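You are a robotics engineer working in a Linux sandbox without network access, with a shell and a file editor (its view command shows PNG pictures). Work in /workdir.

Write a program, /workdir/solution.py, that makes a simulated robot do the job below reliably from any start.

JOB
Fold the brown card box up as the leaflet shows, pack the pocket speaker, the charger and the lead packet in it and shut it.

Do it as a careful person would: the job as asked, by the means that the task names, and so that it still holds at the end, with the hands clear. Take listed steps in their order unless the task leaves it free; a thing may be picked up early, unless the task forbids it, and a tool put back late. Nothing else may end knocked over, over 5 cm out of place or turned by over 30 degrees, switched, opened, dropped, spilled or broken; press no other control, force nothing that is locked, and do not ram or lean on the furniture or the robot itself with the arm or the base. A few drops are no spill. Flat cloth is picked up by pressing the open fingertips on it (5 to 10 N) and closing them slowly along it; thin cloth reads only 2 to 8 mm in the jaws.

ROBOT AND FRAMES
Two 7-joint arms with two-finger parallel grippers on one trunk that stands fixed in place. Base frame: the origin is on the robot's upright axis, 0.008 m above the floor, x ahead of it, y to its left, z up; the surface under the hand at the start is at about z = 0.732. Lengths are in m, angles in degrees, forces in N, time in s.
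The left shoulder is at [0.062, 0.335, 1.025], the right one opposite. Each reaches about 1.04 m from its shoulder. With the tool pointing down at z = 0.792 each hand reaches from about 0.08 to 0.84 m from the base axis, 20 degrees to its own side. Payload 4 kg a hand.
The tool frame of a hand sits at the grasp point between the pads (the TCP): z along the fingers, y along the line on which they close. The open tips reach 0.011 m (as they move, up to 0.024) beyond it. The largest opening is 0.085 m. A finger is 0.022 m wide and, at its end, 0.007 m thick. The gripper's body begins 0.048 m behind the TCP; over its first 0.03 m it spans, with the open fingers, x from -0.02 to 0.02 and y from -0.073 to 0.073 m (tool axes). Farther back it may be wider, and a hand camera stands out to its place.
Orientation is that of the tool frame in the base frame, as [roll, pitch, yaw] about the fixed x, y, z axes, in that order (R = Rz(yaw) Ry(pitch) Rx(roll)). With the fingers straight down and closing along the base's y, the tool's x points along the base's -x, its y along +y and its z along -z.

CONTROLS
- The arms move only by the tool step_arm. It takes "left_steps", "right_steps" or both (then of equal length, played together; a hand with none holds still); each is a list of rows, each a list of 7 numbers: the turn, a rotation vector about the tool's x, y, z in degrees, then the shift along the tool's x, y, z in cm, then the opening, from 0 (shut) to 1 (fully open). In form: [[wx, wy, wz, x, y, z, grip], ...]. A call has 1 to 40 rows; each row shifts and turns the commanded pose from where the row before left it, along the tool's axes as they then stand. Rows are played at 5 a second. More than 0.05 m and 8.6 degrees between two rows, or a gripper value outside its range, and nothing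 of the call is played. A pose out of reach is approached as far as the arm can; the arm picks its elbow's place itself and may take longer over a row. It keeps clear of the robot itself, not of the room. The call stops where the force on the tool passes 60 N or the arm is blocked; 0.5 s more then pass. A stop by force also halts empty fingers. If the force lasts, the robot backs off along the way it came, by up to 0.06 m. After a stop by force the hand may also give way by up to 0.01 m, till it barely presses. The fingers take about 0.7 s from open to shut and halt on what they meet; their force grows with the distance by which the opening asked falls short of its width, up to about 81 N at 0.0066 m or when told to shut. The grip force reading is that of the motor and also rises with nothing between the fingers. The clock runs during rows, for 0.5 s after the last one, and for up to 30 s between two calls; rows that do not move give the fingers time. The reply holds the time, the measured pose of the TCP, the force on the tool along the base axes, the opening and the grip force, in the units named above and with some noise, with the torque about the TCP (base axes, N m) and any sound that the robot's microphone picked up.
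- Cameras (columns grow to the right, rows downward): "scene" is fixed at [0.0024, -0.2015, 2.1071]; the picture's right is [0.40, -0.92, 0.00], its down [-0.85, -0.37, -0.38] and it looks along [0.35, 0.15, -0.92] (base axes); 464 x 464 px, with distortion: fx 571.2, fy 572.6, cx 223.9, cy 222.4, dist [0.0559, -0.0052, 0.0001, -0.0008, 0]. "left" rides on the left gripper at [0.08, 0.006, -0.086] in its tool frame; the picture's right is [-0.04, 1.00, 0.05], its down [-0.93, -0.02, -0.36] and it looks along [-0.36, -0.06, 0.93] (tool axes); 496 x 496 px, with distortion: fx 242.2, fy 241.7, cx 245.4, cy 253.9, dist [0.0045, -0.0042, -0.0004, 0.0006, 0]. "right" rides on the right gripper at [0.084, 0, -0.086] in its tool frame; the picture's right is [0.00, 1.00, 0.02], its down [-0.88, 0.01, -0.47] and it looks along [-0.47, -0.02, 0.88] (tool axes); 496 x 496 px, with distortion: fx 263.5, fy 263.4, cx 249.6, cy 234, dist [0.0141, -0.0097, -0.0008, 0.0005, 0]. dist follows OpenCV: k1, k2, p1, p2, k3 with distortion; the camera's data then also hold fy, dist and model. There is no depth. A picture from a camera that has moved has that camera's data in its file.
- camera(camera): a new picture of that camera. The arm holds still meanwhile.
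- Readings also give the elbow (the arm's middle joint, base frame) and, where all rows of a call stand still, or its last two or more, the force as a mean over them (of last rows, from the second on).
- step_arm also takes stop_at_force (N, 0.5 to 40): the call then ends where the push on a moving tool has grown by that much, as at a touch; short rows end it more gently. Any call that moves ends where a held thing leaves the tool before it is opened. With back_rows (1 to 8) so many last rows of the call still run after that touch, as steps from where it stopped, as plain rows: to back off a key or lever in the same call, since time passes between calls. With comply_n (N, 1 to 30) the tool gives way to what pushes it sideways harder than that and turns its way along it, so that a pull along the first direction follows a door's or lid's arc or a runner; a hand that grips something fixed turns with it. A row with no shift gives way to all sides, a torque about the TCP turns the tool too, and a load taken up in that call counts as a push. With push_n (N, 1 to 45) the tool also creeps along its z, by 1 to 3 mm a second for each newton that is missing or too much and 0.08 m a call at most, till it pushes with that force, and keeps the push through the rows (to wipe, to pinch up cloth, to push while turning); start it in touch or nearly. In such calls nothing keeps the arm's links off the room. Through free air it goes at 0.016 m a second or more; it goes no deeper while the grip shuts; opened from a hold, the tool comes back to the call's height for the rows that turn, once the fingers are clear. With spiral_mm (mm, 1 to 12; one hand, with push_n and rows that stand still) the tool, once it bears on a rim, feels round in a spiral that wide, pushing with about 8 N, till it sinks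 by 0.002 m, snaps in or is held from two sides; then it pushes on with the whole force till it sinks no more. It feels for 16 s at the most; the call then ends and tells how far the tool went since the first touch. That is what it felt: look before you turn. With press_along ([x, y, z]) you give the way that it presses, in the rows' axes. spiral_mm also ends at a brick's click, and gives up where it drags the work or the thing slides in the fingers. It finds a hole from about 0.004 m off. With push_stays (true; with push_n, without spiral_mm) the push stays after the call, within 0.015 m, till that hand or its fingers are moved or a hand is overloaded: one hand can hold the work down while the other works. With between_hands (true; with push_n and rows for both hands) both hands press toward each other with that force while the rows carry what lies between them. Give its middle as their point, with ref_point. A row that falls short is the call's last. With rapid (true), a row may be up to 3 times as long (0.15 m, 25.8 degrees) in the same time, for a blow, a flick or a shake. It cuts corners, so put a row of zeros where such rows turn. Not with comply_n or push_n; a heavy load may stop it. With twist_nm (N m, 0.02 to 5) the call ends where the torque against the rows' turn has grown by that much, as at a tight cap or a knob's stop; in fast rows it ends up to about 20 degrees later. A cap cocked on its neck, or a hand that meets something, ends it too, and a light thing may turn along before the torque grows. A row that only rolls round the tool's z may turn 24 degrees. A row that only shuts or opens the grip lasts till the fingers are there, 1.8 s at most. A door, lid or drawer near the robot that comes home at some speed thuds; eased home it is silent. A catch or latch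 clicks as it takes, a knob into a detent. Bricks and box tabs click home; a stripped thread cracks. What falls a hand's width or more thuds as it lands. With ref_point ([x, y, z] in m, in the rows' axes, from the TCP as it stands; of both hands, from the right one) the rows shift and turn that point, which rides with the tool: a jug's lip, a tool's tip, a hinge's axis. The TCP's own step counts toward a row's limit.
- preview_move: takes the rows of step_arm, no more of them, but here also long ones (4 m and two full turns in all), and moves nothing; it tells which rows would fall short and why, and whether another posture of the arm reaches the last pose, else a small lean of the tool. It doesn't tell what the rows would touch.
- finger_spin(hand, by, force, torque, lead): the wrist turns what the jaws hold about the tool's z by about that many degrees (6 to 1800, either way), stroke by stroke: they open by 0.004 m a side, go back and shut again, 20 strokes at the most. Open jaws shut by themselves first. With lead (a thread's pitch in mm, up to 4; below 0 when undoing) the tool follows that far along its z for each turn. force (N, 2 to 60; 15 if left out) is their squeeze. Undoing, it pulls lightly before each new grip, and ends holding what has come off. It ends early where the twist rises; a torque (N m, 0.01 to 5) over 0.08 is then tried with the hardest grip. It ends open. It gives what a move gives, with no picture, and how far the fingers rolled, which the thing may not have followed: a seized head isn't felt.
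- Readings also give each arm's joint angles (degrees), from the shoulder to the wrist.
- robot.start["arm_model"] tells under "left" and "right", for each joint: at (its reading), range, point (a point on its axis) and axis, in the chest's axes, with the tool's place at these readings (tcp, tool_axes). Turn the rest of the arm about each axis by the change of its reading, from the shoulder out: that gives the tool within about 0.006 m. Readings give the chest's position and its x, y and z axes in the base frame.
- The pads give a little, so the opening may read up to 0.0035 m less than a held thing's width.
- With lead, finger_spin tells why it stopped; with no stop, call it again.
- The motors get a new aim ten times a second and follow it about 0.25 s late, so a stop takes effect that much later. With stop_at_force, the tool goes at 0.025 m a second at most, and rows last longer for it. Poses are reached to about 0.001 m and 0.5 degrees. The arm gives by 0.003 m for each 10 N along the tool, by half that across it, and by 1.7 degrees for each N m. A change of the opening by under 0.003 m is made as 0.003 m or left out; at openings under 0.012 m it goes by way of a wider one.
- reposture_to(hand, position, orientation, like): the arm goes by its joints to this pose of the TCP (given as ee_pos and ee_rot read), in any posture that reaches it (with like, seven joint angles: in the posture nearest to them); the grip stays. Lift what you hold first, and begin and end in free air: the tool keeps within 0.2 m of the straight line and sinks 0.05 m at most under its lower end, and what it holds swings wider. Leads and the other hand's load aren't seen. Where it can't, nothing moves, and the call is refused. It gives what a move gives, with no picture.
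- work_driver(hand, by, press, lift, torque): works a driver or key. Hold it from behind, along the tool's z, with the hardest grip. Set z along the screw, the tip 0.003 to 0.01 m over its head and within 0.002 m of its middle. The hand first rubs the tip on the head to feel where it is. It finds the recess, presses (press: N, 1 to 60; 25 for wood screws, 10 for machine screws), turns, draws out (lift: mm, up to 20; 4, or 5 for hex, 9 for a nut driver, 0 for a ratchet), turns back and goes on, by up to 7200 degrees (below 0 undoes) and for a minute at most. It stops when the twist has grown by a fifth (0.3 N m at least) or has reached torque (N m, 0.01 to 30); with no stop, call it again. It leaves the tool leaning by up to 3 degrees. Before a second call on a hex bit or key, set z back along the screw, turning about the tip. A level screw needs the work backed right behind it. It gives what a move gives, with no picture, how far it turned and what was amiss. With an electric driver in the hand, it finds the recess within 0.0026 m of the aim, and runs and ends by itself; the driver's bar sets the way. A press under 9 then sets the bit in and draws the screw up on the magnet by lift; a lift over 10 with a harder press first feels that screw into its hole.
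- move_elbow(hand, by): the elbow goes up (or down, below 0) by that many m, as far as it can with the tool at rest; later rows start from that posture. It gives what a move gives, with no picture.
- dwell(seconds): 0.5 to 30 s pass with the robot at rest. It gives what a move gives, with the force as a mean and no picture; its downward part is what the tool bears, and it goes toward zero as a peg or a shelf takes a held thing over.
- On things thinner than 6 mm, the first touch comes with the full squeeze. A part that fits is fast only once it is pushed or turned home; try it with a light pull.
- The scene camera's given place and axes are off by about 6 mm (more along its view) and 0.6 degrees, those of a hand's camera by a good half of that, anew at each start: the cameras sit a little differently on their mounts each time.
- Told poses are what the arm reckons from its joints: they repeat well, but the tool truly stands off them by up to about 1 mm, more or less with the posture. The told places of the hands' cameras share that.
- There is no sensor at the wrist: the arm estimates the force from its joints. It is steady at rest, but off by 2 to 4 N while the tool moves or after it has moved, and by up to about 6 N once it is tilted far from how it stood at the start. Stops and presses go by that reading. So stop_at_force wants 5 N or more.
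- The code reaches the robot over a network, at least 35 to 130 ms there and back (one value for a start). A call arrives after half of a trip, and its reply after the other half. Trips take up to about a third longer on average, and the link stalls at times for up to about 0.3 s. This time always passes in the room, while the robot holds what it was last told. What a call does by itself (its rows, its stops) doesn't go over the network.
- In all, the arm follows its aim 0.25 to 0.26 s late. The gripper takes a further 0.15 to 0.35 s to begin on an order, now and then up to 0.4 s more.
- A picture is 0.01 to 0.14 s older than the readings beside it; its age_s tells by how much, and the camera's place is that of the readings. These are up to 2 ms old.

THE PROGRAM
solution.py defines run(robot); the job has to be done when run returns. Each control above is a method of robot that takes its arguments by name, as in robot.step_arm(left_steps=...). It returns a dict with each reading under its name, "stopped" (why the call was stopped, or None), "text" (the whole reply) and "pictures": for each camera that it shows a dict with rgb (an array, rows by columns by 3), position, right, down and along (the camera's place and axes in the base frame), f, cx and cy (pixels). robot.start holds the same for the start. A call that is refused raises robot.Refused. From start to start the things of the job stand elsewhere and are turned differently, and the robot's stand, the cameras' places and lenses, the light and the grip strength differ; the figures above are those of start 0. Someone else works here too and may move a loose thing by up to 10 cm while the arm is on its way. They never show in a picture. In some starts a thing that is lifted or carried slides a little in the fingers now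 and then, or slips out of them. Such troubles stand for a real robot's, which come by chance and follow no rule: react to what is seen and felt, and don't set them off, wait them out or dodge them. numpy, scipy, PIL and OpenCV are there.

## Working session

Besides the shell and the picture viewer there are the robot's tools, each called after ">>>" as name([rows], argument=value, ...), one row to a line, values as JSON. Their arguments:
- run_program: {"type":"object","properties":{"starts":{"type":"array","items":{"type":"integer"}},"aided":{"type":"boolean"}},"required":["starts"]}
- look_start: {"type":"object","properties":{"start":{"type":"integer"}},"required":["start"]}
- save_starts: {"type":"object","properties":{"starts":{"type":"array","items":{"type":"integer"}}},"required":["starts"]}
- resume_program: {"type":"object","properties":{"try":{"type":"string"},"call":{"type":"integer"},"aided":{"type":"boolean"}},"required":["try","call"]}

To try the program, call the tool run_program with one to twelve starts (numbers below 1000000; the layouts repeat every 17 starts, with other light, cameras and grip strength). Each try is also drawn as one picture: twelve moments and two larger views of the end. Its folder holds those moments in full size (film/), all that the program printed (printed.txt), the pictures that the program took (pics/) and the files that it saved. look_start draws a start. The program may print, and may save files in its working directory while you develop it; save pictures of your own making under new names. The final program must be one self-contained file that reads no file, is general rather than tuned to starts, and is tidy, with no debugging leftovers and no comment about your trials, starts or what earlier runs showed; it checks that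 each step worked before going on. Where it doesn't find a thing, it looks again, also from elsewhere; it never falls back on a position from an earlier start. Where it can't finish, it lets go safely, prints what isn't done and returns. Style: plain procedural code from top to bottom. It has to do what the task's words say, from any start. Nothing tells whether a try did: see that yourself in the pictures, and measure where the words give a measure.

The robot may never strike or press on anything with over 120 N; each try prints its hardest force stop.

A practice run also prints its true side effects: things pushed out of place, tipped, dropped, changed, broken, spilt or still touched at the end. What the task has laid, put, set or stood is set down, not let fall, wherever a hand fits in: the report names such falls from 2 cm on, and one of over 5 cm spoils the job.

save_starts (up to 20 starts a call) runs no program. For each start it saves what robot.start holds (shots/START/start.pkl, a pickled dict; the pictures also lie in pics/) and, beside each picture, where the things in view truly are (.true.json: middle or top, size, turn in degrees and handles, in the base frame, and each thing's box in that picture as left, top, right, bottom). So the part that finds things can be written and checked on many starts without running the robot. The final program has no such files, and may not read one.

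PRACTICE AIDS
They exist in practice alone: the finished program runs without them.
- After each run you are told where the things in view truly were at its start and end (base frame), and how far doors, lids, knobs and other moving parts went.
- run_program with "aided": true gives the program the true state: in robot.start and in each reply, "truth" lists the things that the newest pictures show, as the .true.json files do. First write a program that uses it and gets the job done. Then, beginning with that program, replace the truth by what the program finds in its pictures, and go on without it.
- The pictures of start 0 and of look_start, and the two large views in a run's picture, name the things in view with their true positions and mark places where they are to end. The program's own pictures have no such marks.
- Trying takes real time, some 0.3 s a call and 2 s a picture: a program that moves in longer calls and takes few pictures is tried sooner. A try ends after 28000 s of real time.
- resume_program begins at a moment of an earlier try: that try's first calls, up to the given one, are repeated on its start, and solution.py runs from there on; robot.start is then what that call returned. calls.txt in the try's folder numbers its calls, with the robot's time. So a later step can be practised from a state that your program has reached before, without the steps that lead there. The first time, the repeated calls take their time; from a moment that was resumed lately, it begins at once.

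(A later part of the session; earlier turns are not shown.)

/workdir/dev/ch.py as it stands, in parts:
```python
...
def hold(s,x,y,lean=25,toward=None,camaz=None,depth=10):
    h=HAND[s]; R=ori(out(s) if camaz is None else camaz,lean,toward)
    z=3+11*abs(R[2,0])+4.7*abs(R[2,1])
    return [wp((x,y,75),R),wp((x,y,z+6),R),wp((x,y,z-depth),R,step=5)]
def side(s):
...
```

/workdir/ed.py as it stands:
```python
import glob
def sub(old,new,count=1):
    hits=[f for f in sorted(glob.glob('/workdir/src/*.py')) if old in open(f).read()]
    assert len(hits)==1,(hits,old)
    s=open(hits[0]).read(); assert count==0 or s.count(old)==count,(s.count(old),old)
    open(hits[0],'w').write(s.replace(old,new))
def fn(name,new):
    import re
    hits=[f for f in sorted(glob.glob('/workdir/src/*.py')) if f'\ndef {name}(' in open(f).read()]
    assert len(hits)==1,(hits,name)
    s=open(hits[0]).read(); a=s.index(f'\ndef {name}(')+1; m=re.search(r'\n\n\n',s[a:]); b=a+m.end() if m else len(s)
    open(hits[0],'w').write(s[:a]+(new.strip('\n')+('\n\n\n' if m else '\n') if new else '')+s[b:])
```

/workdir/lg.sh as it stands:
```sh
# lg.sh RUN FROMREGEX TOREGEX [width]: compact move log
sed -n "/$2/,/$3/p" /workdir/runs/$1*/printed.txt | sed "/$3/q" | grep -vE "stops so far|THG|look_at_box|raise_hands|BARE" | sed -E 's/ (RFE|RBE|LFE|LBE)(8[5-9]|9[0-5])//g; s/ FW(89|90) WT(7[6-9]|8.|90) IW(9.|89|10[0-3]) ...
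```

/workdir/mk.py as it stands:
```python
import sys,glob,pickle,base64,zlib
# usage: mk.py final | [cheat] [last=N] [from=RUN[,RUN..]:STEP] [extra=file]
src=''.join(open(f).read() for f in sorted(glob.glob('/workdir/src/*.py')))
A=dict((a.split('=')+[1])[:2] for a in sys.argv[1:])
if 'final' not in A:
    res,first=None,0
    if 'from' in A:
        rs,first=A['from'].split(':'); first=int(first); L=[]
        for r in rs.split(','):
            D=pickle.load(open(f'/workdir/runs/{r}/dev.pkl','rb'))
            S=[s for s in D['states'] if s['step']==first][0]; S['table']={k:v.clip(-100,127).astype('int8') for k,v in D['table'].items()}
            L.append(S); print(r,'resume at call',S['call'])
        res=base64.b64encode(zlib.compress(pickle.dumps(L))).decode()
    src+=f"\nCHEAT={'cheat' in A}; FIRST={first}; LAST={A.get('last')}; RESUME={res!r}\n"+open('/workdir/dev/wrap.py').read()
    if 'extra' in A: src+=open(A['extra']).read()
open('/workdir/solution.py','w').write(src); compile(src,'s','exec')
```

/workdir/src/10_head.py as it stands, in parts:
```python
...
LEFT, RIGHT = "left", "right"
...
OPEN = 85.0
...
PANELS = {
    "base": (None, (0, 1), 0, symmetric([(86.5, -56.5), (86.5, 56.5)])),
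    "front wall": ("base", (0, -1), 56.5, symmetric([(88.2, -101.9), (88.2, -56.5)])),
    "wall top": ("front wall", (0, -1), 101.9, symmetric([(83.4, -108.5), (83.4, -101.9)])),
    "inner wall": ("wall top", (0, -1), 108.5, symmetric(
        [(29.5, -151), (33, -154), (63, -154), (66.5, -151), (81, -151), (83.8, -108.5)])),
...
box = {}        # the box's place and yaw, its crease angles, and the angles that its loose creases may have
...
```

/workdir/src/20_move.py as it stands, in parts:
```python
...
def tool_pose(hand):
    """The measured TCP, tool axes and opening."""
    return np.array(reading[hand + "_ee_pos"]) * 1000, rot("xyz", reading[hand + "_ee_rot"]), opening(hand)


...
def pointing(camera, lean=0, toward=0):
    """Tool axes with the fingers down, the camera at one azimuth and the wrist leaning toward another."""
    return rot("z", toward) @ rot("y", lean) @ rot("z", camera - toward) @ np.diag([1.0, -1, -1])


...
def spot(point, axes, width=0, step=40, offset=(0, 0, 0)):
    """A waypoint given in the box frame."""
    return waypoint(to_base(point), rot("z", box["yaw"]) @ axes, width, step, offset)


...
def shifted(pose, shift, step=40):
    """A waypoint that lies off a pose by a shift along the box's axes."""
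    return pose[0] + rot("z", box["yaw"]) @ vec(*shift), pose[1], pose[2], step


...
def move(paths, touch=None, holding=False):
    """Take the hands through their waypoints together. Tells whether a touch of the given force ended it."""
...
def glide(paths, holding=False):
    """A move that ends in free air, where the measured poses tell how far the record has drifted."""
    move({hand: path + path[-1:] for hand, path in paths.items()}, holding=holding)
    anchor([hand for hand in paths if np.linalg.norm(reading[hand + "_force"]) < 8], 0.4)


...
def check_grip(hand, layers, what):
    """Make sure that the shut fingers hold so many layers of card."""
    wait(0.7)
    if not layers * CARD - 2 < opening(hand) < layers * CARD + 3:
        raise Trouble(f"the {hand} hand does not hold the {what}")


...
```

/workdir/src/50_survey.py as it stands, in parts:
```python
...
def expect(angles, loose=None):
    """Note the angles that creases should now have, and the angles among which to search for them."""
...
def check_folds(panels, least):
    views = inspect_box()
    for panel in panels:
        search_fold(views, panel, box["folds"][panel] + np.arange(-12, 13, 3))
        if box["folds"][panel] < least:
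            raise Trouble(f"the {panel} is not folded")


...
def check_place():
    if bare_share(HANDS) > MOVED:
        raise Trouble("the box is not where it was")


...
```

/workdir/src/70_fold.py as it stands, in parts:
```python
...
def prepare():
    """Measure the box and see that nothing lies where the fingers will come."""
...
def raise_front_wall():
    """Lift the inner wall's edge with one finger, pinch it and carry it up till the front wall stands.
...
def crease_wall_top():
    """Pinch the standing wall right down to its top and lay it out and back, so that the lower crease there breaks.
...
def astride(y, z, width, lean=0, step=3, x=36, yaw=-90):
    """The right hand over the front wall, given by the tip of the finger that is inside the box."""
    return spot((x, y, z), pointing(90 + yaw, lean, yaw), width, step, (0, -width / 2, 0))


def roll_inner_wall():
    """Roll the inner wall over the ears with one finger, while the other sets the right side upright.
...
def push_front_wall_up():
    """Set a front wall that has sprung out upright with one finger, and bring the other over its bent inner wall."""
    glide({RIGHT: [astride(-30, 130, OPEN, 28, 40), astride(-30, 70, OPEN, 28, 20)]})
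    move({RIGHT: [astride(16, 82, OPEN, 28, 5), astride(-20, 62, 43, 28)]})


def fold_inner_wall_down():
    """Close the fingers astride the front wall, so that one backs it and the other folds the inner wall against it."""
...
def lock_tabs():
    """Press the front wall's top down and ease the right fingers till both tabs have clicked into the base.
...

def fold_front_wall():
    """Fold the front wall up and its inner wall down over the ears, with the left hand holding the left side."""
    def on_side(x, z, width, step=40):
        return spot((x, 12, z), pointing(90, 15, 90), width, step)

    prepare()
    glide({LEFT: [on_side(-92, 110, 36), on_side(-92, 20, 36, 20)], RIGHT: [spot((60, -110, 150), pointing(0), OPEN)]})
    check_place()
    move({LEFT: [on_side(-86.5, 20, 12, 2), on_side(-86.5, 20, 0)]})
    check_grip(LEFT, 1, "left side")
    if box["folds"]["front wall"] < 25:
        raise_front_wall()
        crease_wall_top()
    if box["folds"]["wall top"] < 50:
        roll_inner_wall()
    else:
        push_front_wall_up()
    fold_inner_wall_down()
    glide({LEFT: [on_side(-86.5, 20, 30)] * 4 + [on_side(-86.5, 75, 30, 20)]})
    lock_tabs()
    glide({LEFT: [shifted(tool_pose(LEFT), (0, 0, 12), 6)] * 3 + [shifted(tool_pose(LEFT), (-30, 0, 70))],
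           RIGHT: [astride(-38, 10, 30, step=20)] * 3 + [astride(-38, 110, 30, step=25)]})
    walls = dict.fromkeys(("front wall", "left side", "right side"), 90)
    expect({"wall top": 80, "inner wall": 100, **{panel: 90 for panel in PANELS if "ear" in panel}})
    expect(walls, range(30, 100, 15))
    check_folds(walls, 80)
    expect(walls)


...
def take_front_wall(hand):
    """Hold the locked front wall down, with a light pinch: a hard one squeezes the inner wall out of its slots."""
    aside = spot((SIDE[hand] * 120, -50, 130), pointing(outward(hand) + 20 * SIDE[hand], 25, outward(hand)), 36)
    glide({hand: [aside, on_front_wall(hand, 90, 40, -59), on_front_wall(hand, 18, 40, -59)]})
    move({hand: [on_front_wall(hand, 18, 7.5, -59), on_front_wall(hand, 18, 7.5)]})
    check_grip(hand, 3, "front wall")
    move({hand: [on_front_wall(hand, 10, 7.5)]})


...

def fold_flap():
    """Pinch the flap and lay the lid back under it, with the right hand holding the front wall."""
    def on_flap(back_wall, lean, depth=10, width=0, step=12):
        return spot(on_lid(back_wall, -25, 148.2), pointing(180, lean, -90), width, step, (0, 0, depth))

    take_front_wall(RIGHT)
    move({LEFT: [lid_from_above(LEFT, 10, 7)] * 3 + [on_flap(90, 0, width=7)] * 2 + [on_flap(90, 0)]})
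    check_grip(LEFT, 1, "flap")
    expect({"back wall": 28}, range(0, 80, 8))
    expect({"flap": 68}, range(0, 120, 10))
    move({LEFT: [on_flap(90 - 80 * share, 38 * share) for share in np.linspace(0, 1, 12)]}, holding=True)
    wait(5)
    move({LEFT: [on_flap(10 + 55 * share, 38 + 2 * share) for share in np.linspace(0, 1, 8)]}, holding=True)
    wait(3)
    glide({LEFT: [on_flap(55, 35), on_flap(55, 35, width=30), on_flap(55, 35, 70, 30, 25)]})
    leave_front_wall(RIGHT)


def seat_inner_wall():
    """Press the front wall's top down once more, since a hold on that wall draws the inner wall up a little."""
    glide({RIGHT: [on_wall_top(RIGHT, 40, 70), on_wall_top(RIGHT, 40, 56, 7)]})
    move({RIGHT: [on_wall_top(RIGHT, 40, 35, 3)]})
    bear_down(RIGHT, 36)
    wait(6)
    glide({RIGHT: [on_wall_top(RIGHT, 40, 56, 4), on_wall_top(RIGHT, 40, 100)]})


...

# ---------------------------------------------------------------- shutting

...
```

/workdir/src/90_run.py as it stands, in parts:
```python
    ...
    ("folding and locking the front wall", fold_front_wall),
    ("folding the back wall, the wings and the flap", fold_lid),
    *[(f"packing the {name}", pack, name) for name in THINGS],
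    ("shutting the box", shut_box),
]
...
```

>>> resume_program(try="087_start180", call=202, aided=true)

```text
start 180: the program ran to its end; ended at 547 s after 69 calls; force stops 0; side effects: none; picture: runs/094_start180/film.png
truly, at the start (base frame, m): brown card box middle [0.487, 0.029, 0.744], turned 1.0 degrees; pocket speaker middle [0.512, 0.335, 0.752], turned -23.0 degrees; brown card box inside top [0.487, 0.031, 0.745], turned 1.0 degrees; charger middle [0.645, 0.251, 0.752], turned -104.0 degrees; lead packet middle [0.448, -0.256, 0.751], turned 144.0 degrees; brown card box inner wall middle [0.489, -0.102, 0.744], turned to 0.0 degrees (shut 90.0, open 0.0); brown card box wall top middle [0.489, -0.076, 0.744], turned to -0.0 degrees (shut 90.0, open 0.0); brown card box front wall middle [0.488, -0.05, 0.744], turned to -0.0 degrees (shut 90.0, open 0.0); brown card box lid flap middle [0.483, 0.252, 0.744], turned to 0.0 degrees (shut 90.0, open 0.0); brown card box right front ear middle [0.597, -0.051, 0.744], turned to -0.0 degrees (shut 90.0, open 0.0); leaflet middle [0.662, -0.358, 0.875], turned -96.0 degrees; brown card box right lid wing middle [0.583, 0.186, 0.744], turned to 0.0 degrees (shut 90.0, open 0.0); brown card box left front ear middle [0.379, -0.055, 0.744], turned to -0.0 degrees (shut 90.0, open 0.0); brown card box lid middle [0.485, 0.182, 0.744], turned to -0.0 degrees (shut 90.0, open 0.0); brown card box right side middle [0.596, 0.031, 0.744], turned to 0.0 degrees (shut 90.0, open 0.0); brown card box left side middle [0.378, 0.027, 0.744], turned to 0.0 degrees (shut 90.0, open 0.0)
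truly, at the end (base frame, m): brown card box middle [0.483, 0.16, 0.744], turned -90.0 degrees; pocket speaker middle [0.516, 0.398, 0.752], turned -23.0 degrees; brown card box inside top [0.485, 0.16, 0.745], turned -90.0 degrees; charger middle [0.665, 0.354, 0.752], turned -103.0 degrees; lead packet middle [0.448, -0.256, 0.751], turned 144.0 degrees; brown card box left lid wing middle [0.62, 0.242, 0.804], turned to 91.5 degrees (shut 90.0, open 0.0); brown card box right lid wing middle [0.621, 0.079, 0.804], turned to 93.7 degrees (shut 90.0, open 0.0); brown card box right side middle [0.484, 0.073, 0.766], turned to 89.6 degrees (shut 90.0, open 0.0); brown card box left side middle [0.483, 0.246, 0.766], turned to 89.6 degrees (shut 90.0, open 0.0); brown card box right back ear middle [0.537, 0.099, 0.766], turned to 89.8 degrees (shut 90.0, open 0.0); brown card box left back ear middle [0.536, 0.221, 0.766], turned to 89.7 degrees (shut 90.0, open 0.0); brown card box wall top middle [0.43, 0.159, 0.789], turned to 91.7 degrees (shut 90.0, open 0.0); brown card box lid middle [0.626, 0.16, 0.788], turned to 0.5 degrees (shut 90.0, open 0.0); brown card box inner wall middle [0.434, 0.159, 0.766], turned to 87.4 degrees (shut 90.0, open 0.0); brown card box lid flap middle [0.669, 0.161, 0.83], turned to 68.5 degrees (shut 90.0, open 0.0); brown card box back wall middle [0.56, 0.16, 0.754], turned to 27.1 degrees (shut 90.0, open 0.0)
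truly, parts that move: brown card box inner wall turns from 90 (shut) to 0 (open) degrees: 0 at the start, 0 to 91 on the way, 87.4 at the end; brown card box wall top turns from 90 (shut) to 0 (open) degrees: -0 at the start, -0 to 93 on the way, 91.7 at the end; brown card box front wall turns from 90 (shut) to 0 (open) degrees: -0 at the start, -0 to 90.7 on the way, 89.4 at the end; brown card box lid flap turns from 90 (shut) to 0 (open) degrees: 0 at the start, -0.9 to 118.3 on the way, 68.5 at the end; brown card box right front ear turns from 90 (shut) to 0 (open) degrees: -0 at the start, -0 to 89.6 on the way, 89.6 at the end; brown card box right lid wing turns from 90 (shut) to 0 (open) degrees: 0 at the start, 0 to 159.8 on the way, 93.7 at the end; brown card box left front ear turns from 90 (shut) to 0 (open) degrees: -0 at the start, -0 to 90.3 on the way, 89.6 at the end; brown card box lid turns from 90 (shut) to 0 (open) degrees: -0 at the start, -0 to 8.7 on the way, 0.5 at the end
```

```bash
cd /workdir && ./lg.sh 094 'step 7' 'END' 150 | tail -n 34 | sed -E 's/ (RW|LW)[0-9]+//g' | grep -v '^25[0-9]' | cut -c1-120 | head -19
```

```text
244 495 move:1727 R[45 -55 18] e[0 0 0] F[-2 0 -1] w9.6/13 | BW85 LID5 err[0.9 -1.9 0.6 -0.4] t1
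246 497 move:1727 R[45 -55 18] e[0 0 -8] F[3 -2 12] w9.6/13 | BW86 LID4 err[0.9 -0.9 0.6 -0.4] t1
247 500 move:1727 L[-25 57 160] e[0 0 -1] F[0 0 -1] w2.7/72 R[45 -54 18] e[0 -1 -8] F[2 -2 12] w9.6/12 | BW85 LID6 FLA-1
249 503 move:1724 L[-25 74 159] e[0 0 -1] F[-1 -2 0] w2.7/73 R[45 -53 18] e[0 -2 -8] F[3 -2 13] w9.6/13 | BW78 LID7 FLA8
     R [ 44.7 -53.3  17.6] [ 2.6 -1.5 12.9] [-0.2  0.1  0.1] 9.6 89.8
     R [ 44.5 -50.5  17.4] [-0.7  3.7 10.5] [-0.4 -0.6  0.1] 9.6 89.7
     R [ 44.4 -50.   17.1] [1.2 3.9 8.8] [-0.2  0.2  0.2] 9.6 89.7
     R [ 44.5 -50.2  16.6] [1.7 3.5 9.2] [-0.5  0.4  0.4] 9.6 89.7
     R [ 44.6 -50.8  16.3] [1.9 2.8 8.9] [-0.5  0.4  0.3] 9.6 89.7
     R [ 44.7 -51.2  15.9] [-0.1  4.4  8.1] [-0.7 -0.4  0.3] 9.6 89.7
     R [ 44.9 -52.1  14.9] [1.7 2.5 5.2] [-0.4  0.2  0.3] 9.6 89.7
     R [ 44.9 -52.1  14.9] [0.7 2.9 4.8] [-0.5 -0.3  0.2] 9.6 89.7
     R [ 44.9 -52.1  14.9] [1.9 2.4 5.5] [-0.5  0.2  0.3] 9.6 89.7
     R [ 44.9 -52.3  14.8] [1.6 2.2 5.1] [-0.4  0.1  0.3] 9.6 89.7
261 528 move:1727 L[-25 101 181] e[0 0 -1] F[-1 -1 0] w30.0/0 | BW27 LID5 FLA68 err[0.9 1.1 0.6 -0.4]
262 530 move:1727 R[45 -56 100] e[0 1 0] F[0 2 -2] w35.6/0 | BW27 FLA68 err[0.9 0.1 0.6 -0.4]
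263 532 move:1727 R[30 -52 59] e[0 0 0] F[-1 1 0] w0.0/62 | BW27 FLA68 err[0.9 0.1 0.6 -0.4]
264 534 move:1727 R[30 -51 52] e[0 -1 -13] F[6 -3 21] w0.0/68 | FW91 WT88 IW91 BW27 FLA68 err[0.9 0.1 0.6 -0.4]
265 535 move:1727 R[30 -51 51] e[0 -1 -22] F[13 -6 37] w0.0/68 | FW91 WT93 IW87 BW27 FLA68 err[0.9 0.1 0.6 -0.4]
```

```bash
cd /workdir && cat > tmp/e.py <<'E'
from ed import *
for z in ('18, 7.5, -59','18, 7.5)','10, 7.5)'): sub(z,z.replace('7.5','6.5'))
fn('fold_front_wall','''def lock_front_wall():
    """Fold the front wall up and its inner wall down over the ears, with the left hand holding the left side."""
    def on_side(x, z, width, step=40):
        return spot((x, 12, z), pointing(90, 15, 90), width, step)

    glide({LEFT: [on_side(-92, 110, 36), on_side(-92, 20, 36, 20)], RIGHT: [spot((60, -110, 150), pointing(0), OPEN)]})
    check_place()
    move({LEFT: [on_side(-86.5, 20, 12, 2), on_side(-86.5, 20, 0)]})
    check_grip(LEFT, 1, "left side")
    if box["folds"]["front wall"] < 25:
        raise_front_wall()
        crease_wall_top()
    if box["folds"]["wall top"] < 50:
        roll_inner_wall()
    else:
        push_front_wall_up()
    fold_inner_wall_down()
    glide({LEFT: [on_side(-86.5, 20, 30)] * 4 + [on_side(-86.5, 75, 30, 20)]})
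    lock_tabs()
    glide({LEFT: [shifted(tool_pose(LEFT), (0, 0, 12), 6)] * 3 + [shifted(tool_pose(LEFT), (-30, 0, 70))],
           RIGHT: [astride(-38, 10, 30, step=20)] * 3 + [astride(-38, 110, 30, step=25)]})


def check_walls():
    """Make sure that the front wall and the sides stand upright, as they do only while the tabs hold."""
    walls = dict.fromkeys(("front wall", "left side", "right side"), 90)
    expect({"wall top": 80, "inner wall": 100, **{panel: 90 for panel in PANELS if "ear" in panel}})
    expect(walls, range(30, 100, 15))
    check_folds(walls, 80)
    expect(walls)


def fold_front_wall():
    prepare()
    if box["folds"]["front wall"] < 80:
        box["clicks"] = 0
    if box["clicks"] < 2:
        lock_front_wall()
    check_walls()
''')
sub('''    """Press the front wall's top down once more, since a hold on that wall draws the inner wall up a little."""
''','''    """Press the front wall's top down once more, since a hold on that wall may draw the inner wall up or free it."""
    if box["folds"]["front wall"] < 80:
        fold_front_wall()
    check_walls()
''')
sub('''        fold_flap()
        seat_inner_wall()
''','''        fold_flap()
''')
sub('''fold_lid),
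''','''fold_lid),
    ("seating the inner wall", seat_inner_wall),
''')
E
PYTHONPATH=. python3 tmp/e.py; python3 - <<'E'
import re
s=open('/workdir/src/70_fold.py').read()
m=re.search(r'def seat_inner_wall\(\):.*?\n\n\n',s,re.S); blk=m.group(0); s=s.replace(blk,'')
k='# ---------------------------------------------------------------- shutting'
s=s.replace(k,blk+k); open('/workdir/src/70_fold.py','w').write(s)
E
cat > tmp/x7.py <<'E'

_ofw = on_front_wall
def on_front_wall(hand, z, width, y=-55): return _ofw(hand, 14 if z == 10 else z, 0 if width < 8 else width, y)
E
python3 mk.py from=087_start180:7 last=9 extra=tmp/x7.py
```

```text
087_start180 resume at call 202
```

>>> resume_program(try="087_start180", call=202, aided=true)

```text
start 180: the program ran to its end; ended at 601 s after 94 calls; force stops 0; side effects: none; picture: runs/095_start180/film.png
truly, at the start (base frame, m): brown card box middle [0.487, 0.029, 0.744], turned 1.0 degrees; pocket speaker middle [0.512, 0.335, 0.752], turned -23.0 degrees; brown card box inside top [0.487, 0.031, 0.745], turned 1.0 degrees; charger middle [0.645, 0.251, 0.752], turned -104.0 degrees; lead packet middle [0.448, -0.256, 0.751], turned 144.0 degrees; brown card box inner wall middle [0.489, -0.102, 0.744], turned to 0.0 degrees (shut 90.0, open 0.0); brown card box wall top middle [0.489, -0.076, 0.744], turned to -0.0 degrees (shut 90.0, open 0.0); brown card box front wall middle [0.488, -0.05, 0.744], turned to -0.0 degrees (shut 90.0, open 0.0); brown card box lid flap middle [0.483, 0.252, 0.744], turned to 0.0 degrees (shut 90.0, open 0.0); brown card box right front ear middle [0.597, -0.051, 0.744], turned to -0.0 degrees (shut 90.0, open 0.0); leaflet middle [0.662, -0.358, 0.875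], turned -96.0 degrees; brown card box right lid wing middle [0.583, 0.186, 0.744], turned to 0.0 degrees (shut 90.0, open 0.0); brown card box left front ear middle [0.379, -0.055, 0.744], turned to -0.0 degrees (shut 90.0, open 0.0); brown card box lid middle [0.485, 0.182, 0.744], turned to -0.0 degrees (shut 90.0, open 0.0); brown card box right side middle [0.596, 0.031, 0.744], turned to 0.0 degrees (shut 90.0, open 0.0); brown card box left side middle [0.378, 0.027, 0.744], turned to 0.0 degrees (shut 90.0, open 0.0)
truly, at the end (base frame, m): brown card box middle [0.458, 0.16, 0.744], turned -95.0 degrees; pocket speaker middle [0.516, 0.398, 0.752], turned -23.0 degrees; brown card box inside top [0.459, 0.16, 0.745], turned -95.0 degrees; charger middle [0.665, 0.354, 0.752], turned -103.0 degrees; lead packet middle [0.448, -0.256, 0.751], turned 144.0 degrees; brown card box wall top middle [0.404, 0.165, 0.789], turned to 92.2 degrees (shut 90.0, open 0.0); brown card box right front ear middle [0.399, 0.107, 0.766], turned to 89.6 degrees (shut 90.0, open 0.0); brown card box front wall middle [0.401, 0.165, 0.766], turned to 89.4 degrees (shut 90.0, open 0.0); brown card box inner wall middle [0.408, 0.165, 0.766], turned to 86.9 degrees (shut 90.0, open 0.0); brown card box right side middle [0.45, 0.074, 0.766], turned to 89.7 degrees (shut 90.0, open 0.0); brown card box right back ear middle [0.505, 0.094, 0.766], turned to 89.5 degrees (shut 90.0, open 0.0); brown card box left side middle [0.466, 0.246, 0.766], turned to 89.7 degrees (shut 90.0, open 0.0); brown card box back wall middle [0.534, 0.153, 0.754], turned to 26.6 degrees (shut 90.0, open 0.0); brown card box left back ear middle [0.517, 0.216, 0.766], turned to 89.3 degrees (shut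 90.0, open 0.0); brown card box left lid wing middle [0.603, 0.229, 0.803], turned to 89.5 degrees (shut 90.0, open 0.0); brown card box right lid wing middle [0.588, 0.067, 0.803], turned to 94.6 degrees (shut 90.0, open 0.0)
truly, parts that move: brown card box inner wall turns from 90 (shut) to 0 (open) degrees: 0 at the start, 0 to 116.6 on the way, 86.9 at the end; brown card box wall top turns from 90 (shut) to 0 (open) degrees: -0 at the start, -0 to 93.7 on the way, 92.2 at the end; brown card box front wall turns from 90 (shut) to 0 (open) degrees: -0 at the start, -0 to 90.7 on the way, 89.4 at the end; brown card box lid flap turns from 90 (shut) to 0 (open) degrees: 0 at the start, -1.3 to 117.7 on the way, 67.8 at the end; brown card box right front ear turns from 90 (shut) to 0 (open) degrees: -0 at the start, -0 to 90.1 on the way, 89.6 at the end; brown card box right lid wing turns from 90 (shut) to 0 (open) degrees: 0 at the start, 0 to 161.3 on the way, 94.6 at the end; brown card box left front ear turns from 90 (shut) to 0 (open) degrees: -0 at the start, -0 to 90.4 on the way, 89.6 at the end; brown card box lid turns from 90 (shut) to 0 (open) degrees: -0 at the start, -0 to 8.1 on the way, 0.1 at the end
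```

```bash
cd /workdir && ./lg.sh 095 'leave_front' 'END' 190 | sed -E 's/ (RW|LW|BW|FLA|LID)-?[0-9]+//g' | head -60
```

```text
254 524 leave:1418 R[45 -55 101] e[0 0 0] F[-2 0 -2] w36.9/0 | FW59 WT50 IW65 RS86 LS86 err[1.8 -15.9 27.6 -5.4] t29
LOC 258 [0.48, 0.72, 0.71, 0.71] 458 160 -95 err[0.6 0.8 0.6 -0.4] t0 FW90/57 WT80/50 IW100/65/27/68/95/90 1.7s
== step 8 seat_inner_wall () call 258 t=527
LOC 261 [0.9] 458 160 -95 err[0.7 1.4 0.6 -0.3] t0 FW58/57 WT80/50 IW100/65/27 RS86/86 LS89/86 0.2s
the front wall is not folded; trying again
262 533 let:349 L[-109 22 251] e[0 0 -1] F[0 -2 -3] w85.0/0 R[110 39 250] e[0 0 0] F[0 3 -2] w84.8/0 | FW57 WT50 IW65 RS86 RFE84 LS86 LFE84 err[0.7 1.4 0.6 -0.3]
LOC 265 [0.89] 458 160 -95 err[0.9 1.3 0.6 -0.3] t0 FW58/57 WT80/50 IW100/65/27 RS87/86 LS89/86 0.2s
266 539 lock:1327 L[-93 12 20] e[1 0 0] F[2 -2 -1] w36.4/0 R[60 -110 150] e[0 0 0] F[0 3 -2] w84.8/0 | FW55 WT50 IW65 RS86 RFE84 LS86 LFE84 err[0.9 1.3 0.6 -0.3]
269 541 lock:1329 L[-87 13 20] e[0 -1 0] F[2 -1 -1] w2.7/72 | FW54 WT50 IW65 RS86 RFE84 err[-0.1 1.2 0.6 -0.3]
271 544 push:1284 R[36 -67 50] e[0 0 0] F[0 2 -1] w84.8/0 | FW54 WT50 IW65 RS85 RFE84 err[-0.2 2.2 0.6 -0.3]
272 549 push:1285 R[36 -39 52] e[0 0 0] F[0 1 -2] w42.8/0 | FW86 WT46 IW62 RS82 err[-0.1 1.2 0.6 0.7]
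273 551 fold:1290 R[36 -43 36] e[0 1 0] F[1 2 1] w34.0/1 | FW85 WT47 IW71 RS84 err[-1.1 1.2 0.6 -0.3]
274 554 fold:1291 R[36 -45 6] e[0 0 -1] F[0 1 -3] w28.1/0 | FW88 WT65 IW92 RS87 err[-1.0 0.2 0.6 -0.3]
275 557 fold:1292 R[36 -53 9] e[0 0 1] F[-1 4 -4] w9.2/45 | FW90 WT67 IW113 RS88 LS91 err[-0.1 0.2 3.6 -0.3] t2
277 561 lock:1339 L[-87 12 75] e[0 0 0] F[1 -1 -1] w30.0/0 | FW90 WT67 IW113 RS88 LS92 err[-1.0 0.2 4.6 -0.3] t1
278 564 lock:1309 L[-60 -51 59] e[0 -1 0] F[1 -1 0] w0.0/62 | FW90 WT67 IW113 RS88 LS92 err[-1.0 0.2 4.6 -0.3] t1
279 567 lock:1311 L[-59 -51 54] e[0 -1 -12] F[1 -5 30] w0.0/68 R[36 -53 8] e[0 0 2] F[-1 3 -8] w9.2/45 | FW90 WT67 IW113 RS88 LS92 err[-0.1 0.2 2.6 -0.3] t2
>> 280 ['heard: click, click']
280 569 lock:1312 R[36 -53 10] e[0 0 0] F[0 3 -1] w10.4/0 L[-58 -50 52] e[-2 -2 -10] F[5 -1 23] w0.0/67 | err[-0.1 0.2 0.6 -0.3]
281 571 lock:1317 L[-58 -50 51] e[-2 -2 -15] F[4 -3 36] w0.0/68 R[36 -54 11] e[0 1 -1] F[0 3 -1] w14.4/0 | FW91 WT90 IW91 err[-0.1 0.2 0.6 -0.3]
282 572 bear:318 L[-58 -50 51] e[-2 -2 -17] F[4 -4 40] w0.0/67 | FW91 WT90 IW90 err[-0.1 0.2 0.6 -0.3]
284 582 lock:1341 L[-88 -49 121] e[0 0 0] F[0 -1 -1] w0.0/62 R[36 -53 111] e[0 0 -1] F[-2 2 -2] w30.4/0 | FW89 WT92 IW87 err[-0.1 0.2 0.6 -0.3]
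LOC 288 [0.91] 457 161 -95 err[0.8 1.5 0.6 0.1] t0 FW92/89 WT80/92 IW100/87/27 RS91/90 LS92/90 0.2s
LOC 291 [0.9] 457 161 -95 err[0.7 1.5 0.6 0.1] t0 FW92/89 WT80/92 IW100/87/27 RS91/90 LS92/90 0.2s
292 589 seat:1531 R[30 -52 60] e[-1 0 0] F[-1 1 0] w0.0/57 | FW89 WT92 IW87 err[0.7 1.5 0.6 0.1]
293 591 seat:1532 R[30 -51 51] e[0 -1 -13] F[8 -1 22] w0.0/68 | FW91 WT92 IW87 err[0.7 1.5 0.6 0.1]
294 592 bear:318 R[30 -51 51] e[0 -1 -20] F[12 -4 35] w0.0/68 | FW91 WT92 IW87 err[0.7 1.5 0.6 0.1]
296 601 seat:1535 R[30 -52 104] e[-1 0 0] F[0 3 -2] w0.0/56 | FW89 WT92 IW87 err[0.7 1.5 0.6 0.1]
The box is folded, packed and shut.
END 296 t=601 FW89 WT92 IW87 err[0.7 1.5 0.6 0.1]
```

```bash
cd /workdir && sed -i 's/if box\["folds"\]\["front wall"\] < 80:/if box["folds"]["front wall"] < 70:/' src/70_fold.py && grep -n '"front wall"\] <' src/70_fold.py && python3 mk.py && cp -r src keep/src_096
```

```text
272:    if box["folds"]["front wall"] < 25:
297:    if box["folds"]["front wall"] < 70:
469:    if box["folds"]["front wall"] < 70:
```

>>> run_program(starts=[175,179,180,182,183,184,185,186,187,190,194,195], aided=true)

```text
start 175: the program ran to its end; ended at 784 s after 410 calls; force stops 0; side effects: none; picture: runs/096_start175/film.png
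truly, at the start (base frame, m): brown card box middle [0.541, -0.096, 0.735], turned 100.0 degrees; pocket speaker middle [0.643, 0.076, 0.743], turned 144.0 degrees; brown card box inside top [0.54, -0.096, 0.736], turned 100.0 degrees; charger middle [0.464, 0.148, 0.743], turned -159.0 degrees; lead packet middle [0.326, -0.302, 0.743], turned -171.0 degrees; leaflet middle [0.539, -0.53, 0.866], turned -86.0 degrees; brown card box left back ear middle [0.483, -0.217, 0.735], turned to 0.0 degrees (shut 90.0, open 0.0); brown card box right side middle [0.522, 0.012, 0.735], turned to 0.0 degrees (shut 90.0, open 0.0); brown card box left side middle [0.56, -0.203, 0.735], turned to 0.0 degrees (shut 90.0, open 0.0); brown card box right front ear middle [0.603, 0.026, 0.735], turned to -0.0 degrees (shut 90.0, open 0.0); brown card box left lid wing middle [0.405, -0.219, 0.735], turned to 0.0 degrees (shut 90.0, open 0.0); brown card box right back ear middle [0.445, -0.002, 0.735], turned to 0.0 degrees (shut 90.0, open 0.0); brown card box left front ear middle [0.641, -0.189, 0.735], turned to -0.0 degrees (shut 90.0, open 0.0); brown card box right lid wing middle [0.371, -0.026, 0.735], turned to 0.0 degrees (shut 90.0, open 0.0); brown card box back wall middle [0.463, -0.109, 0.735], turned to -0.0 degrees (shut 90.0, open 0.0); brown card box front wall middle [0.62, -0.082, 0.735], turned to -0.0 degrees (shut 90.0, open 0.0)
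truly, at the end (base frame, m): brown card box left lid wing middle [0.479, 0.108, 0.764], turned to 92.5 degrees (shut 90.0, open 0.0); brown card box right lid wing middle [0.474, -0.055, 0.764], turned to 90.2 degrees (shut 90.0, open 0.0); brown card box left side middle [0.475, 0.114, 0.758], turned to 89.4 degrees (shut 90.0, open 0.0); brown card box right side middle [0.469, -0.06, 0.758], turned to 89.7 degrees (shut 90.0, open 0.0); brown card box lid middle [0.479, 0.027, 0.781], turned to 92.2 degrees (shut 90.0, open 0.0); brown card box back wall middle [0.53, 0.025, 0.758], turned to 87.1 degrees (shut 90.0, open 0.0); brown card box wall top middle [0.419, 0.029, 0.78], turned to 92.2 degrees (shut 90.0, open 0.0); brown card box lid flap middle [0.427, 0.028, 0.763], turned to 87.2 degrees (shut 90.0, open 0.0); brown card box inner wall middle [0.423, 0.029, 0.758], turned to 86.9 degrees (shut 90.0, open 0.0); brown card box front wall middle [0.415, 0.029, 0.758], turned to 89.3 degrees (shut 90.0, open 0.0)
truly, parts that move: brown card box left back ear turns from 90 (shut) to 0 (open) degrees: 0 at the start, -3.6 to 149.6 on the way, 89.3 at the end; brown card box right side turns from 90 (shut) to 0 (open) degrees: 0 at the start, 0 to 135.6 on the way, 89.7 at the end; brown card box left side turns from 90 (shut) to 0 (open) degrees: 0 at the start, 0 to 136.2 on the way, 89.4 at the end; brown card box right front ear turns from 90 (shut) to 0 (open) degrees: -0 at the start, -2.4 to 157 on the way, 89.6 at the end; brown card box left lid wing turns from 90 (shut) to 0 (open) degrees: 0 at the start, -0.4 to 157.6 on the way, 92.5 at the end; brown card box right back ear turns from 90 (shut) to 0 (open) degrees: 0 at the start, -2.4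 to 155.2 on the way, 89.4 at the end; brown card box left front ear turns from 90 (shut) to 0 (open) degrees: -0 at the start, -3.6 to 152.8 on the way, 89.6 at the end; brown card box right lid wing turns from 90 (shut) to 0 (open) degrees: 0 at the start, -0.1 to 153.9 on the way, 90.2 at the end

start 179: the program ran to its end; ended at 784 s after 430 calls; force stops 0; side effects: none; picture: runs/096_start179/film.png
truly, at the start (base frame, m): brown card box middle [0.514, 0.035, 0.751], turned 69.0 degrees; pocket speaker middle [0.702, 0.226, 0.76], turned 81.0 degrees; brown card box inside top [0.513, 0.035, 0.753], turned 69.0 degrees; charger middle [0.362, -0.129, 0.759], turned 53.0 degrees; lead packet middle [0.47, 0.225, 0.759], turned -51.0 degrees; brown card box left front ear middle [0.551, -0.097, 0.751], turned to -0.0 degrees (shut 90.0, open 0.0); brown card box left side middle [0.475, -0.067, 0.751], turned to 0.0 degrees (shut 90.0, open 0.0); brown card box front wall middle [0.588, 0.006, 0.751], turned to -0.0 degrees (shut 90.0, open 0.0); brown card box wall top middle [0.612, -0.004, 0.751], turned to -0.0 degrees (shut 90.0, open 0.0); brown card box inner wall middle [0.636, -0.013, 0.751], turned to 0.0 degrees (shut 90.0, open 0.0); brown card box left back ear middle [0.401, -0.038, 0.751], turned to 0.0 degrees (shut 90.0, open 0.0); brown card box back wall middle [0.441, 0.064, 0.751], turned to -0.0 degrees (shut 90.0, open 0.0); brown card box right lid wing middle [0.405, 0.183, 0.751], turned to 0.0 degrees (shut 90.0, open 0.0); brown card box right back ear middle [0.481, 0.165, 0.751], turned to 0.0 degrees (shut 90.0, open 0.0); brown card box left lid wing middle [0.334, 0.0, 0.751], turned to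 0.0 degrees (shut 90.0, open 0.0); brown card box right front ear middle [0.63, 0.106, 0.751], turned to -0.0 degrees (shut 90.0, open 0.0)
truly, at the end (base frame, m): brown card box right lid wing middle [0.467, 0.01, 0.781], turned to 93.8 degrees (shut 90.0, open 0.0); brown card box left lid wing middle [0.453, 0.172, 0.781], turned to 91.3 degrees (shut 90.0, open 0.0); brown card box right side middle [0.464, 0.004, 0.774], turned to 89.6 degrees (shut 90.0, open 0.0); brown card box left back ear middle [0.504, 0.156, 0.774], turned to 89.3 degrees (shut 90.0, open 0.0); brown card box left side middle [0.448, 0.177, 0.774], turned to 89.3 degrees (shut 90.0, open 0.0); brown card box lid middle [0.463, 0.091, 0.798], turned to 91.6 degrees (shut 90.0, open 0.0); brown card box wall top middle [0.402, 0.085, 0.796], turned to 91.2 degrees (shut 90.0, open 0.0); brown card box back wall middle [0.513, 0.096, 0.774], turned to 87.1 degrees (shut 90.0, open 0.0); brown card box lid flap middle [0.411, 0.086, 0.781], turned to 87.7 degrees (shut 90.0, open 0.0); brown card box inner wall middle [0.406, 0.086, 0.774], turned to 87.9 degrees (shut 90.0, open 0.0); brown card box front wall middle [0.399, 0.085, 0.774], turned to 89.3 degrees (shut 90.0, open 0.0); leaflet middle [0.708, -0.375, 0.883], turned -95.0 degrees
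truly, parts that move: brown card box left front ear turns from 90 (shut) to 0 (open) degrees: -0 at the start, -1.9 to 152.7 on the way, 89.6 at the end; brown card box left side turns from 90 (shut) to 0 (open) degrees: 0 at the start, 0 to 135.2 on the way, 89.3 at the end; brown card box front wall turns from 90 (shut) to 0 (open) degrees: -0 at the start, -0 to 91.2 on the way, 89.3 at the end; brown card box wall top turns from 90 (shut) to 0 (open) degrees: -0 at the start, -2.5 to 95 on the way, 91.2 at the end; brown card box inner wall turns from 90 (shut) to 0 (open) degrees: 0 at the start, -3.4 to 109.5 on the way, 87.9 at the end; brown card box left back ear turns from 90 (shut) to 0 (open) degrees: 0 at the start, -1.9 to 152.5 on the way, 89.3 at the end; brown card box back wall turns from 90 (shut) to 0 (open) degrees: -0 at the start, -0.3 to 90.1 on the way, 87.1 at the end; brown card box right lid wing turns from 90 (shut) to 0 (open) degrees: 0 at the start, 0 to 159.5 on the way, 93.8 at the end

start 180: the program ran to its end; ended at 773 s after 406 calls; force stops 0; side effects: none; picture: runs/096_start180/film.png
truly, at the start (base frame, m): brown card box middle [0.487, 0.029, 0.744], turned 1.0 degrees; pocket speaker middle [0.512, 0.335, 0.752], turned -23.0 degrees; brown card box inside top [0.487, 0.031, 0.745], turned 1.0 degrees; charger middle [0.645, 0.251, 0.752], turned -104.0 degrees; lead packet middle [0.448, -0.256, 0.751], turned 144.0 degrees; brown card box inner wall middle [0.489, -0.102, 0.744], turned to 0.0 degrees (shut 90.0, open 0.0); brown card box wall top middle [0.489, -0.076, 0.744], turned to -0.0 degrees (shut 90.0, open 0.0); brown card box front wall middle [0.488, -0.05, 0.744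], turned to -0.0 degrees (shut 90.0, open 0.0); brown card box lid flap middle [0.483, 0.252, 0.744], turned to 0.0 degrees (shut 90.0, open 0.0); brown card box right front ear middle [0.597, -0.051, 0.744], turned to -0.0 degrees (shut 90.0, open 0.0); leaflet middle [0.662, -0.358, 0.875], turned -96.0 degrees; brown card box right lid wing middle [0.583, 0.186, 0.744], turned to 0.0 degrees (shut 90.0, open 0.0); brown card box left front ear middle [0.379, -0.055, 0.744], turned to -0.0 degrees (shut 90.0, open 0.0); brown card box lid middle [0.485, 0.182, 0.744], turned to -0.0 degrees (shut 90.0, open 0.0); brown card box right side middle [0.596, 0.031, 0.744], turned to 0.0 degrees (shut 90.0, open 0.0); brown card box left side middle [0.378, 0.027, 0.744], turned to 0.0 degrees (shut 90.0, open 0.0)
truly, at the end (base frame, m): brown card box middle [0.484, 0.163, 0.744], turned -90.0 degrees; brown card box left lid wing middle [0.489, 0.244, 0.773], turned to 91.0 degrees (shut 90.0, open 0.0); brown card box right lid wing middle [0.488, 0.082, 0.773], turned to 94.6 degrees (shut 90.0, open 0.0); brown card box left side middle [0.485, 0.25, 0.766], turned to 89.3 degrees (shut 90.0, open 0.0); brown card box right side middle [0.483, 0.076, 0.766], turned to 89.4 degrees (shut 90.0, open 0.0); brown card box lid middle [0.491, 0.163, 0.79], turned to 91.9 degrees (shut 90.0, open 0.0); brown card box wall top middle [0.431, 0.163, 0.789], turned to 91.1 degrees (shut 90.0, open 0.0); brown card box back wall middle [0.542, 0.162, 0.766], turned to 87.1 degrees (shut 90.0, open 0.0); brown card box lid flap middle [0.439, 0.163, 0.772], turned to 87.5 degrees (shut 90.0, open 0.0); brown card box inner wall middle [0.434, 0.163, 0.766], turned to 88.0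 degrees (shut 90.0, open 0.0); brown card box front wall middle [0.427, 0.163, 0.766], turned to 89.3 degrees (shut 90.0, open 0.0); leaflet middle [0.662, -0.358, 0.875], turned -96.0 degrees
truly, parts that move: brown card box inner wall turns from 90 (shut) to 0 (open) degrees: 0 at the start, -3.4 to 109 on the way, 88 at the end; brown card box wall top turns from 90 (shut) to 0 (open) degrees: -0 at the start, -1.4 to 96.4 on the way, 91.1 at the end; brown card box front wall turns from 90 (shut) to 0 (open) degrees: -0 at the start, -0 to 91.1 on the way, 89.3 at the end; brown card box lid flap turns from 90 (shut) to 0 (open) degrees: 0 at the start, -1.9 to 117.4 on the way, 87.5 at the end; brown card box right front ear turns from 90 (shut) to 0 (open) degrees: -0 at the start, -3.6 to 152.5 on the way, 89.6 at the end; brown card box right lid wing turns from 90 (shut) to 0 (open) degrees: 0 at the start, 0 to 161.4 on the way, 94.6 at the end; brown card box left front ear turns from 90 (shut) to 0 (open) degrees: -0 at the start, -2.2 to 155.1 on the way, 89.6 at the end; brown card box lid turns from 90 (shut) to 0 (open) degrees: -0 at the start, -0.2 to 91.9 on the way, 91.9 at the end

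start 182: the program ran to its end; ended at 763 s after 405 calls; force stops 0; side effects: none; picture: runs/096_start182/film.png
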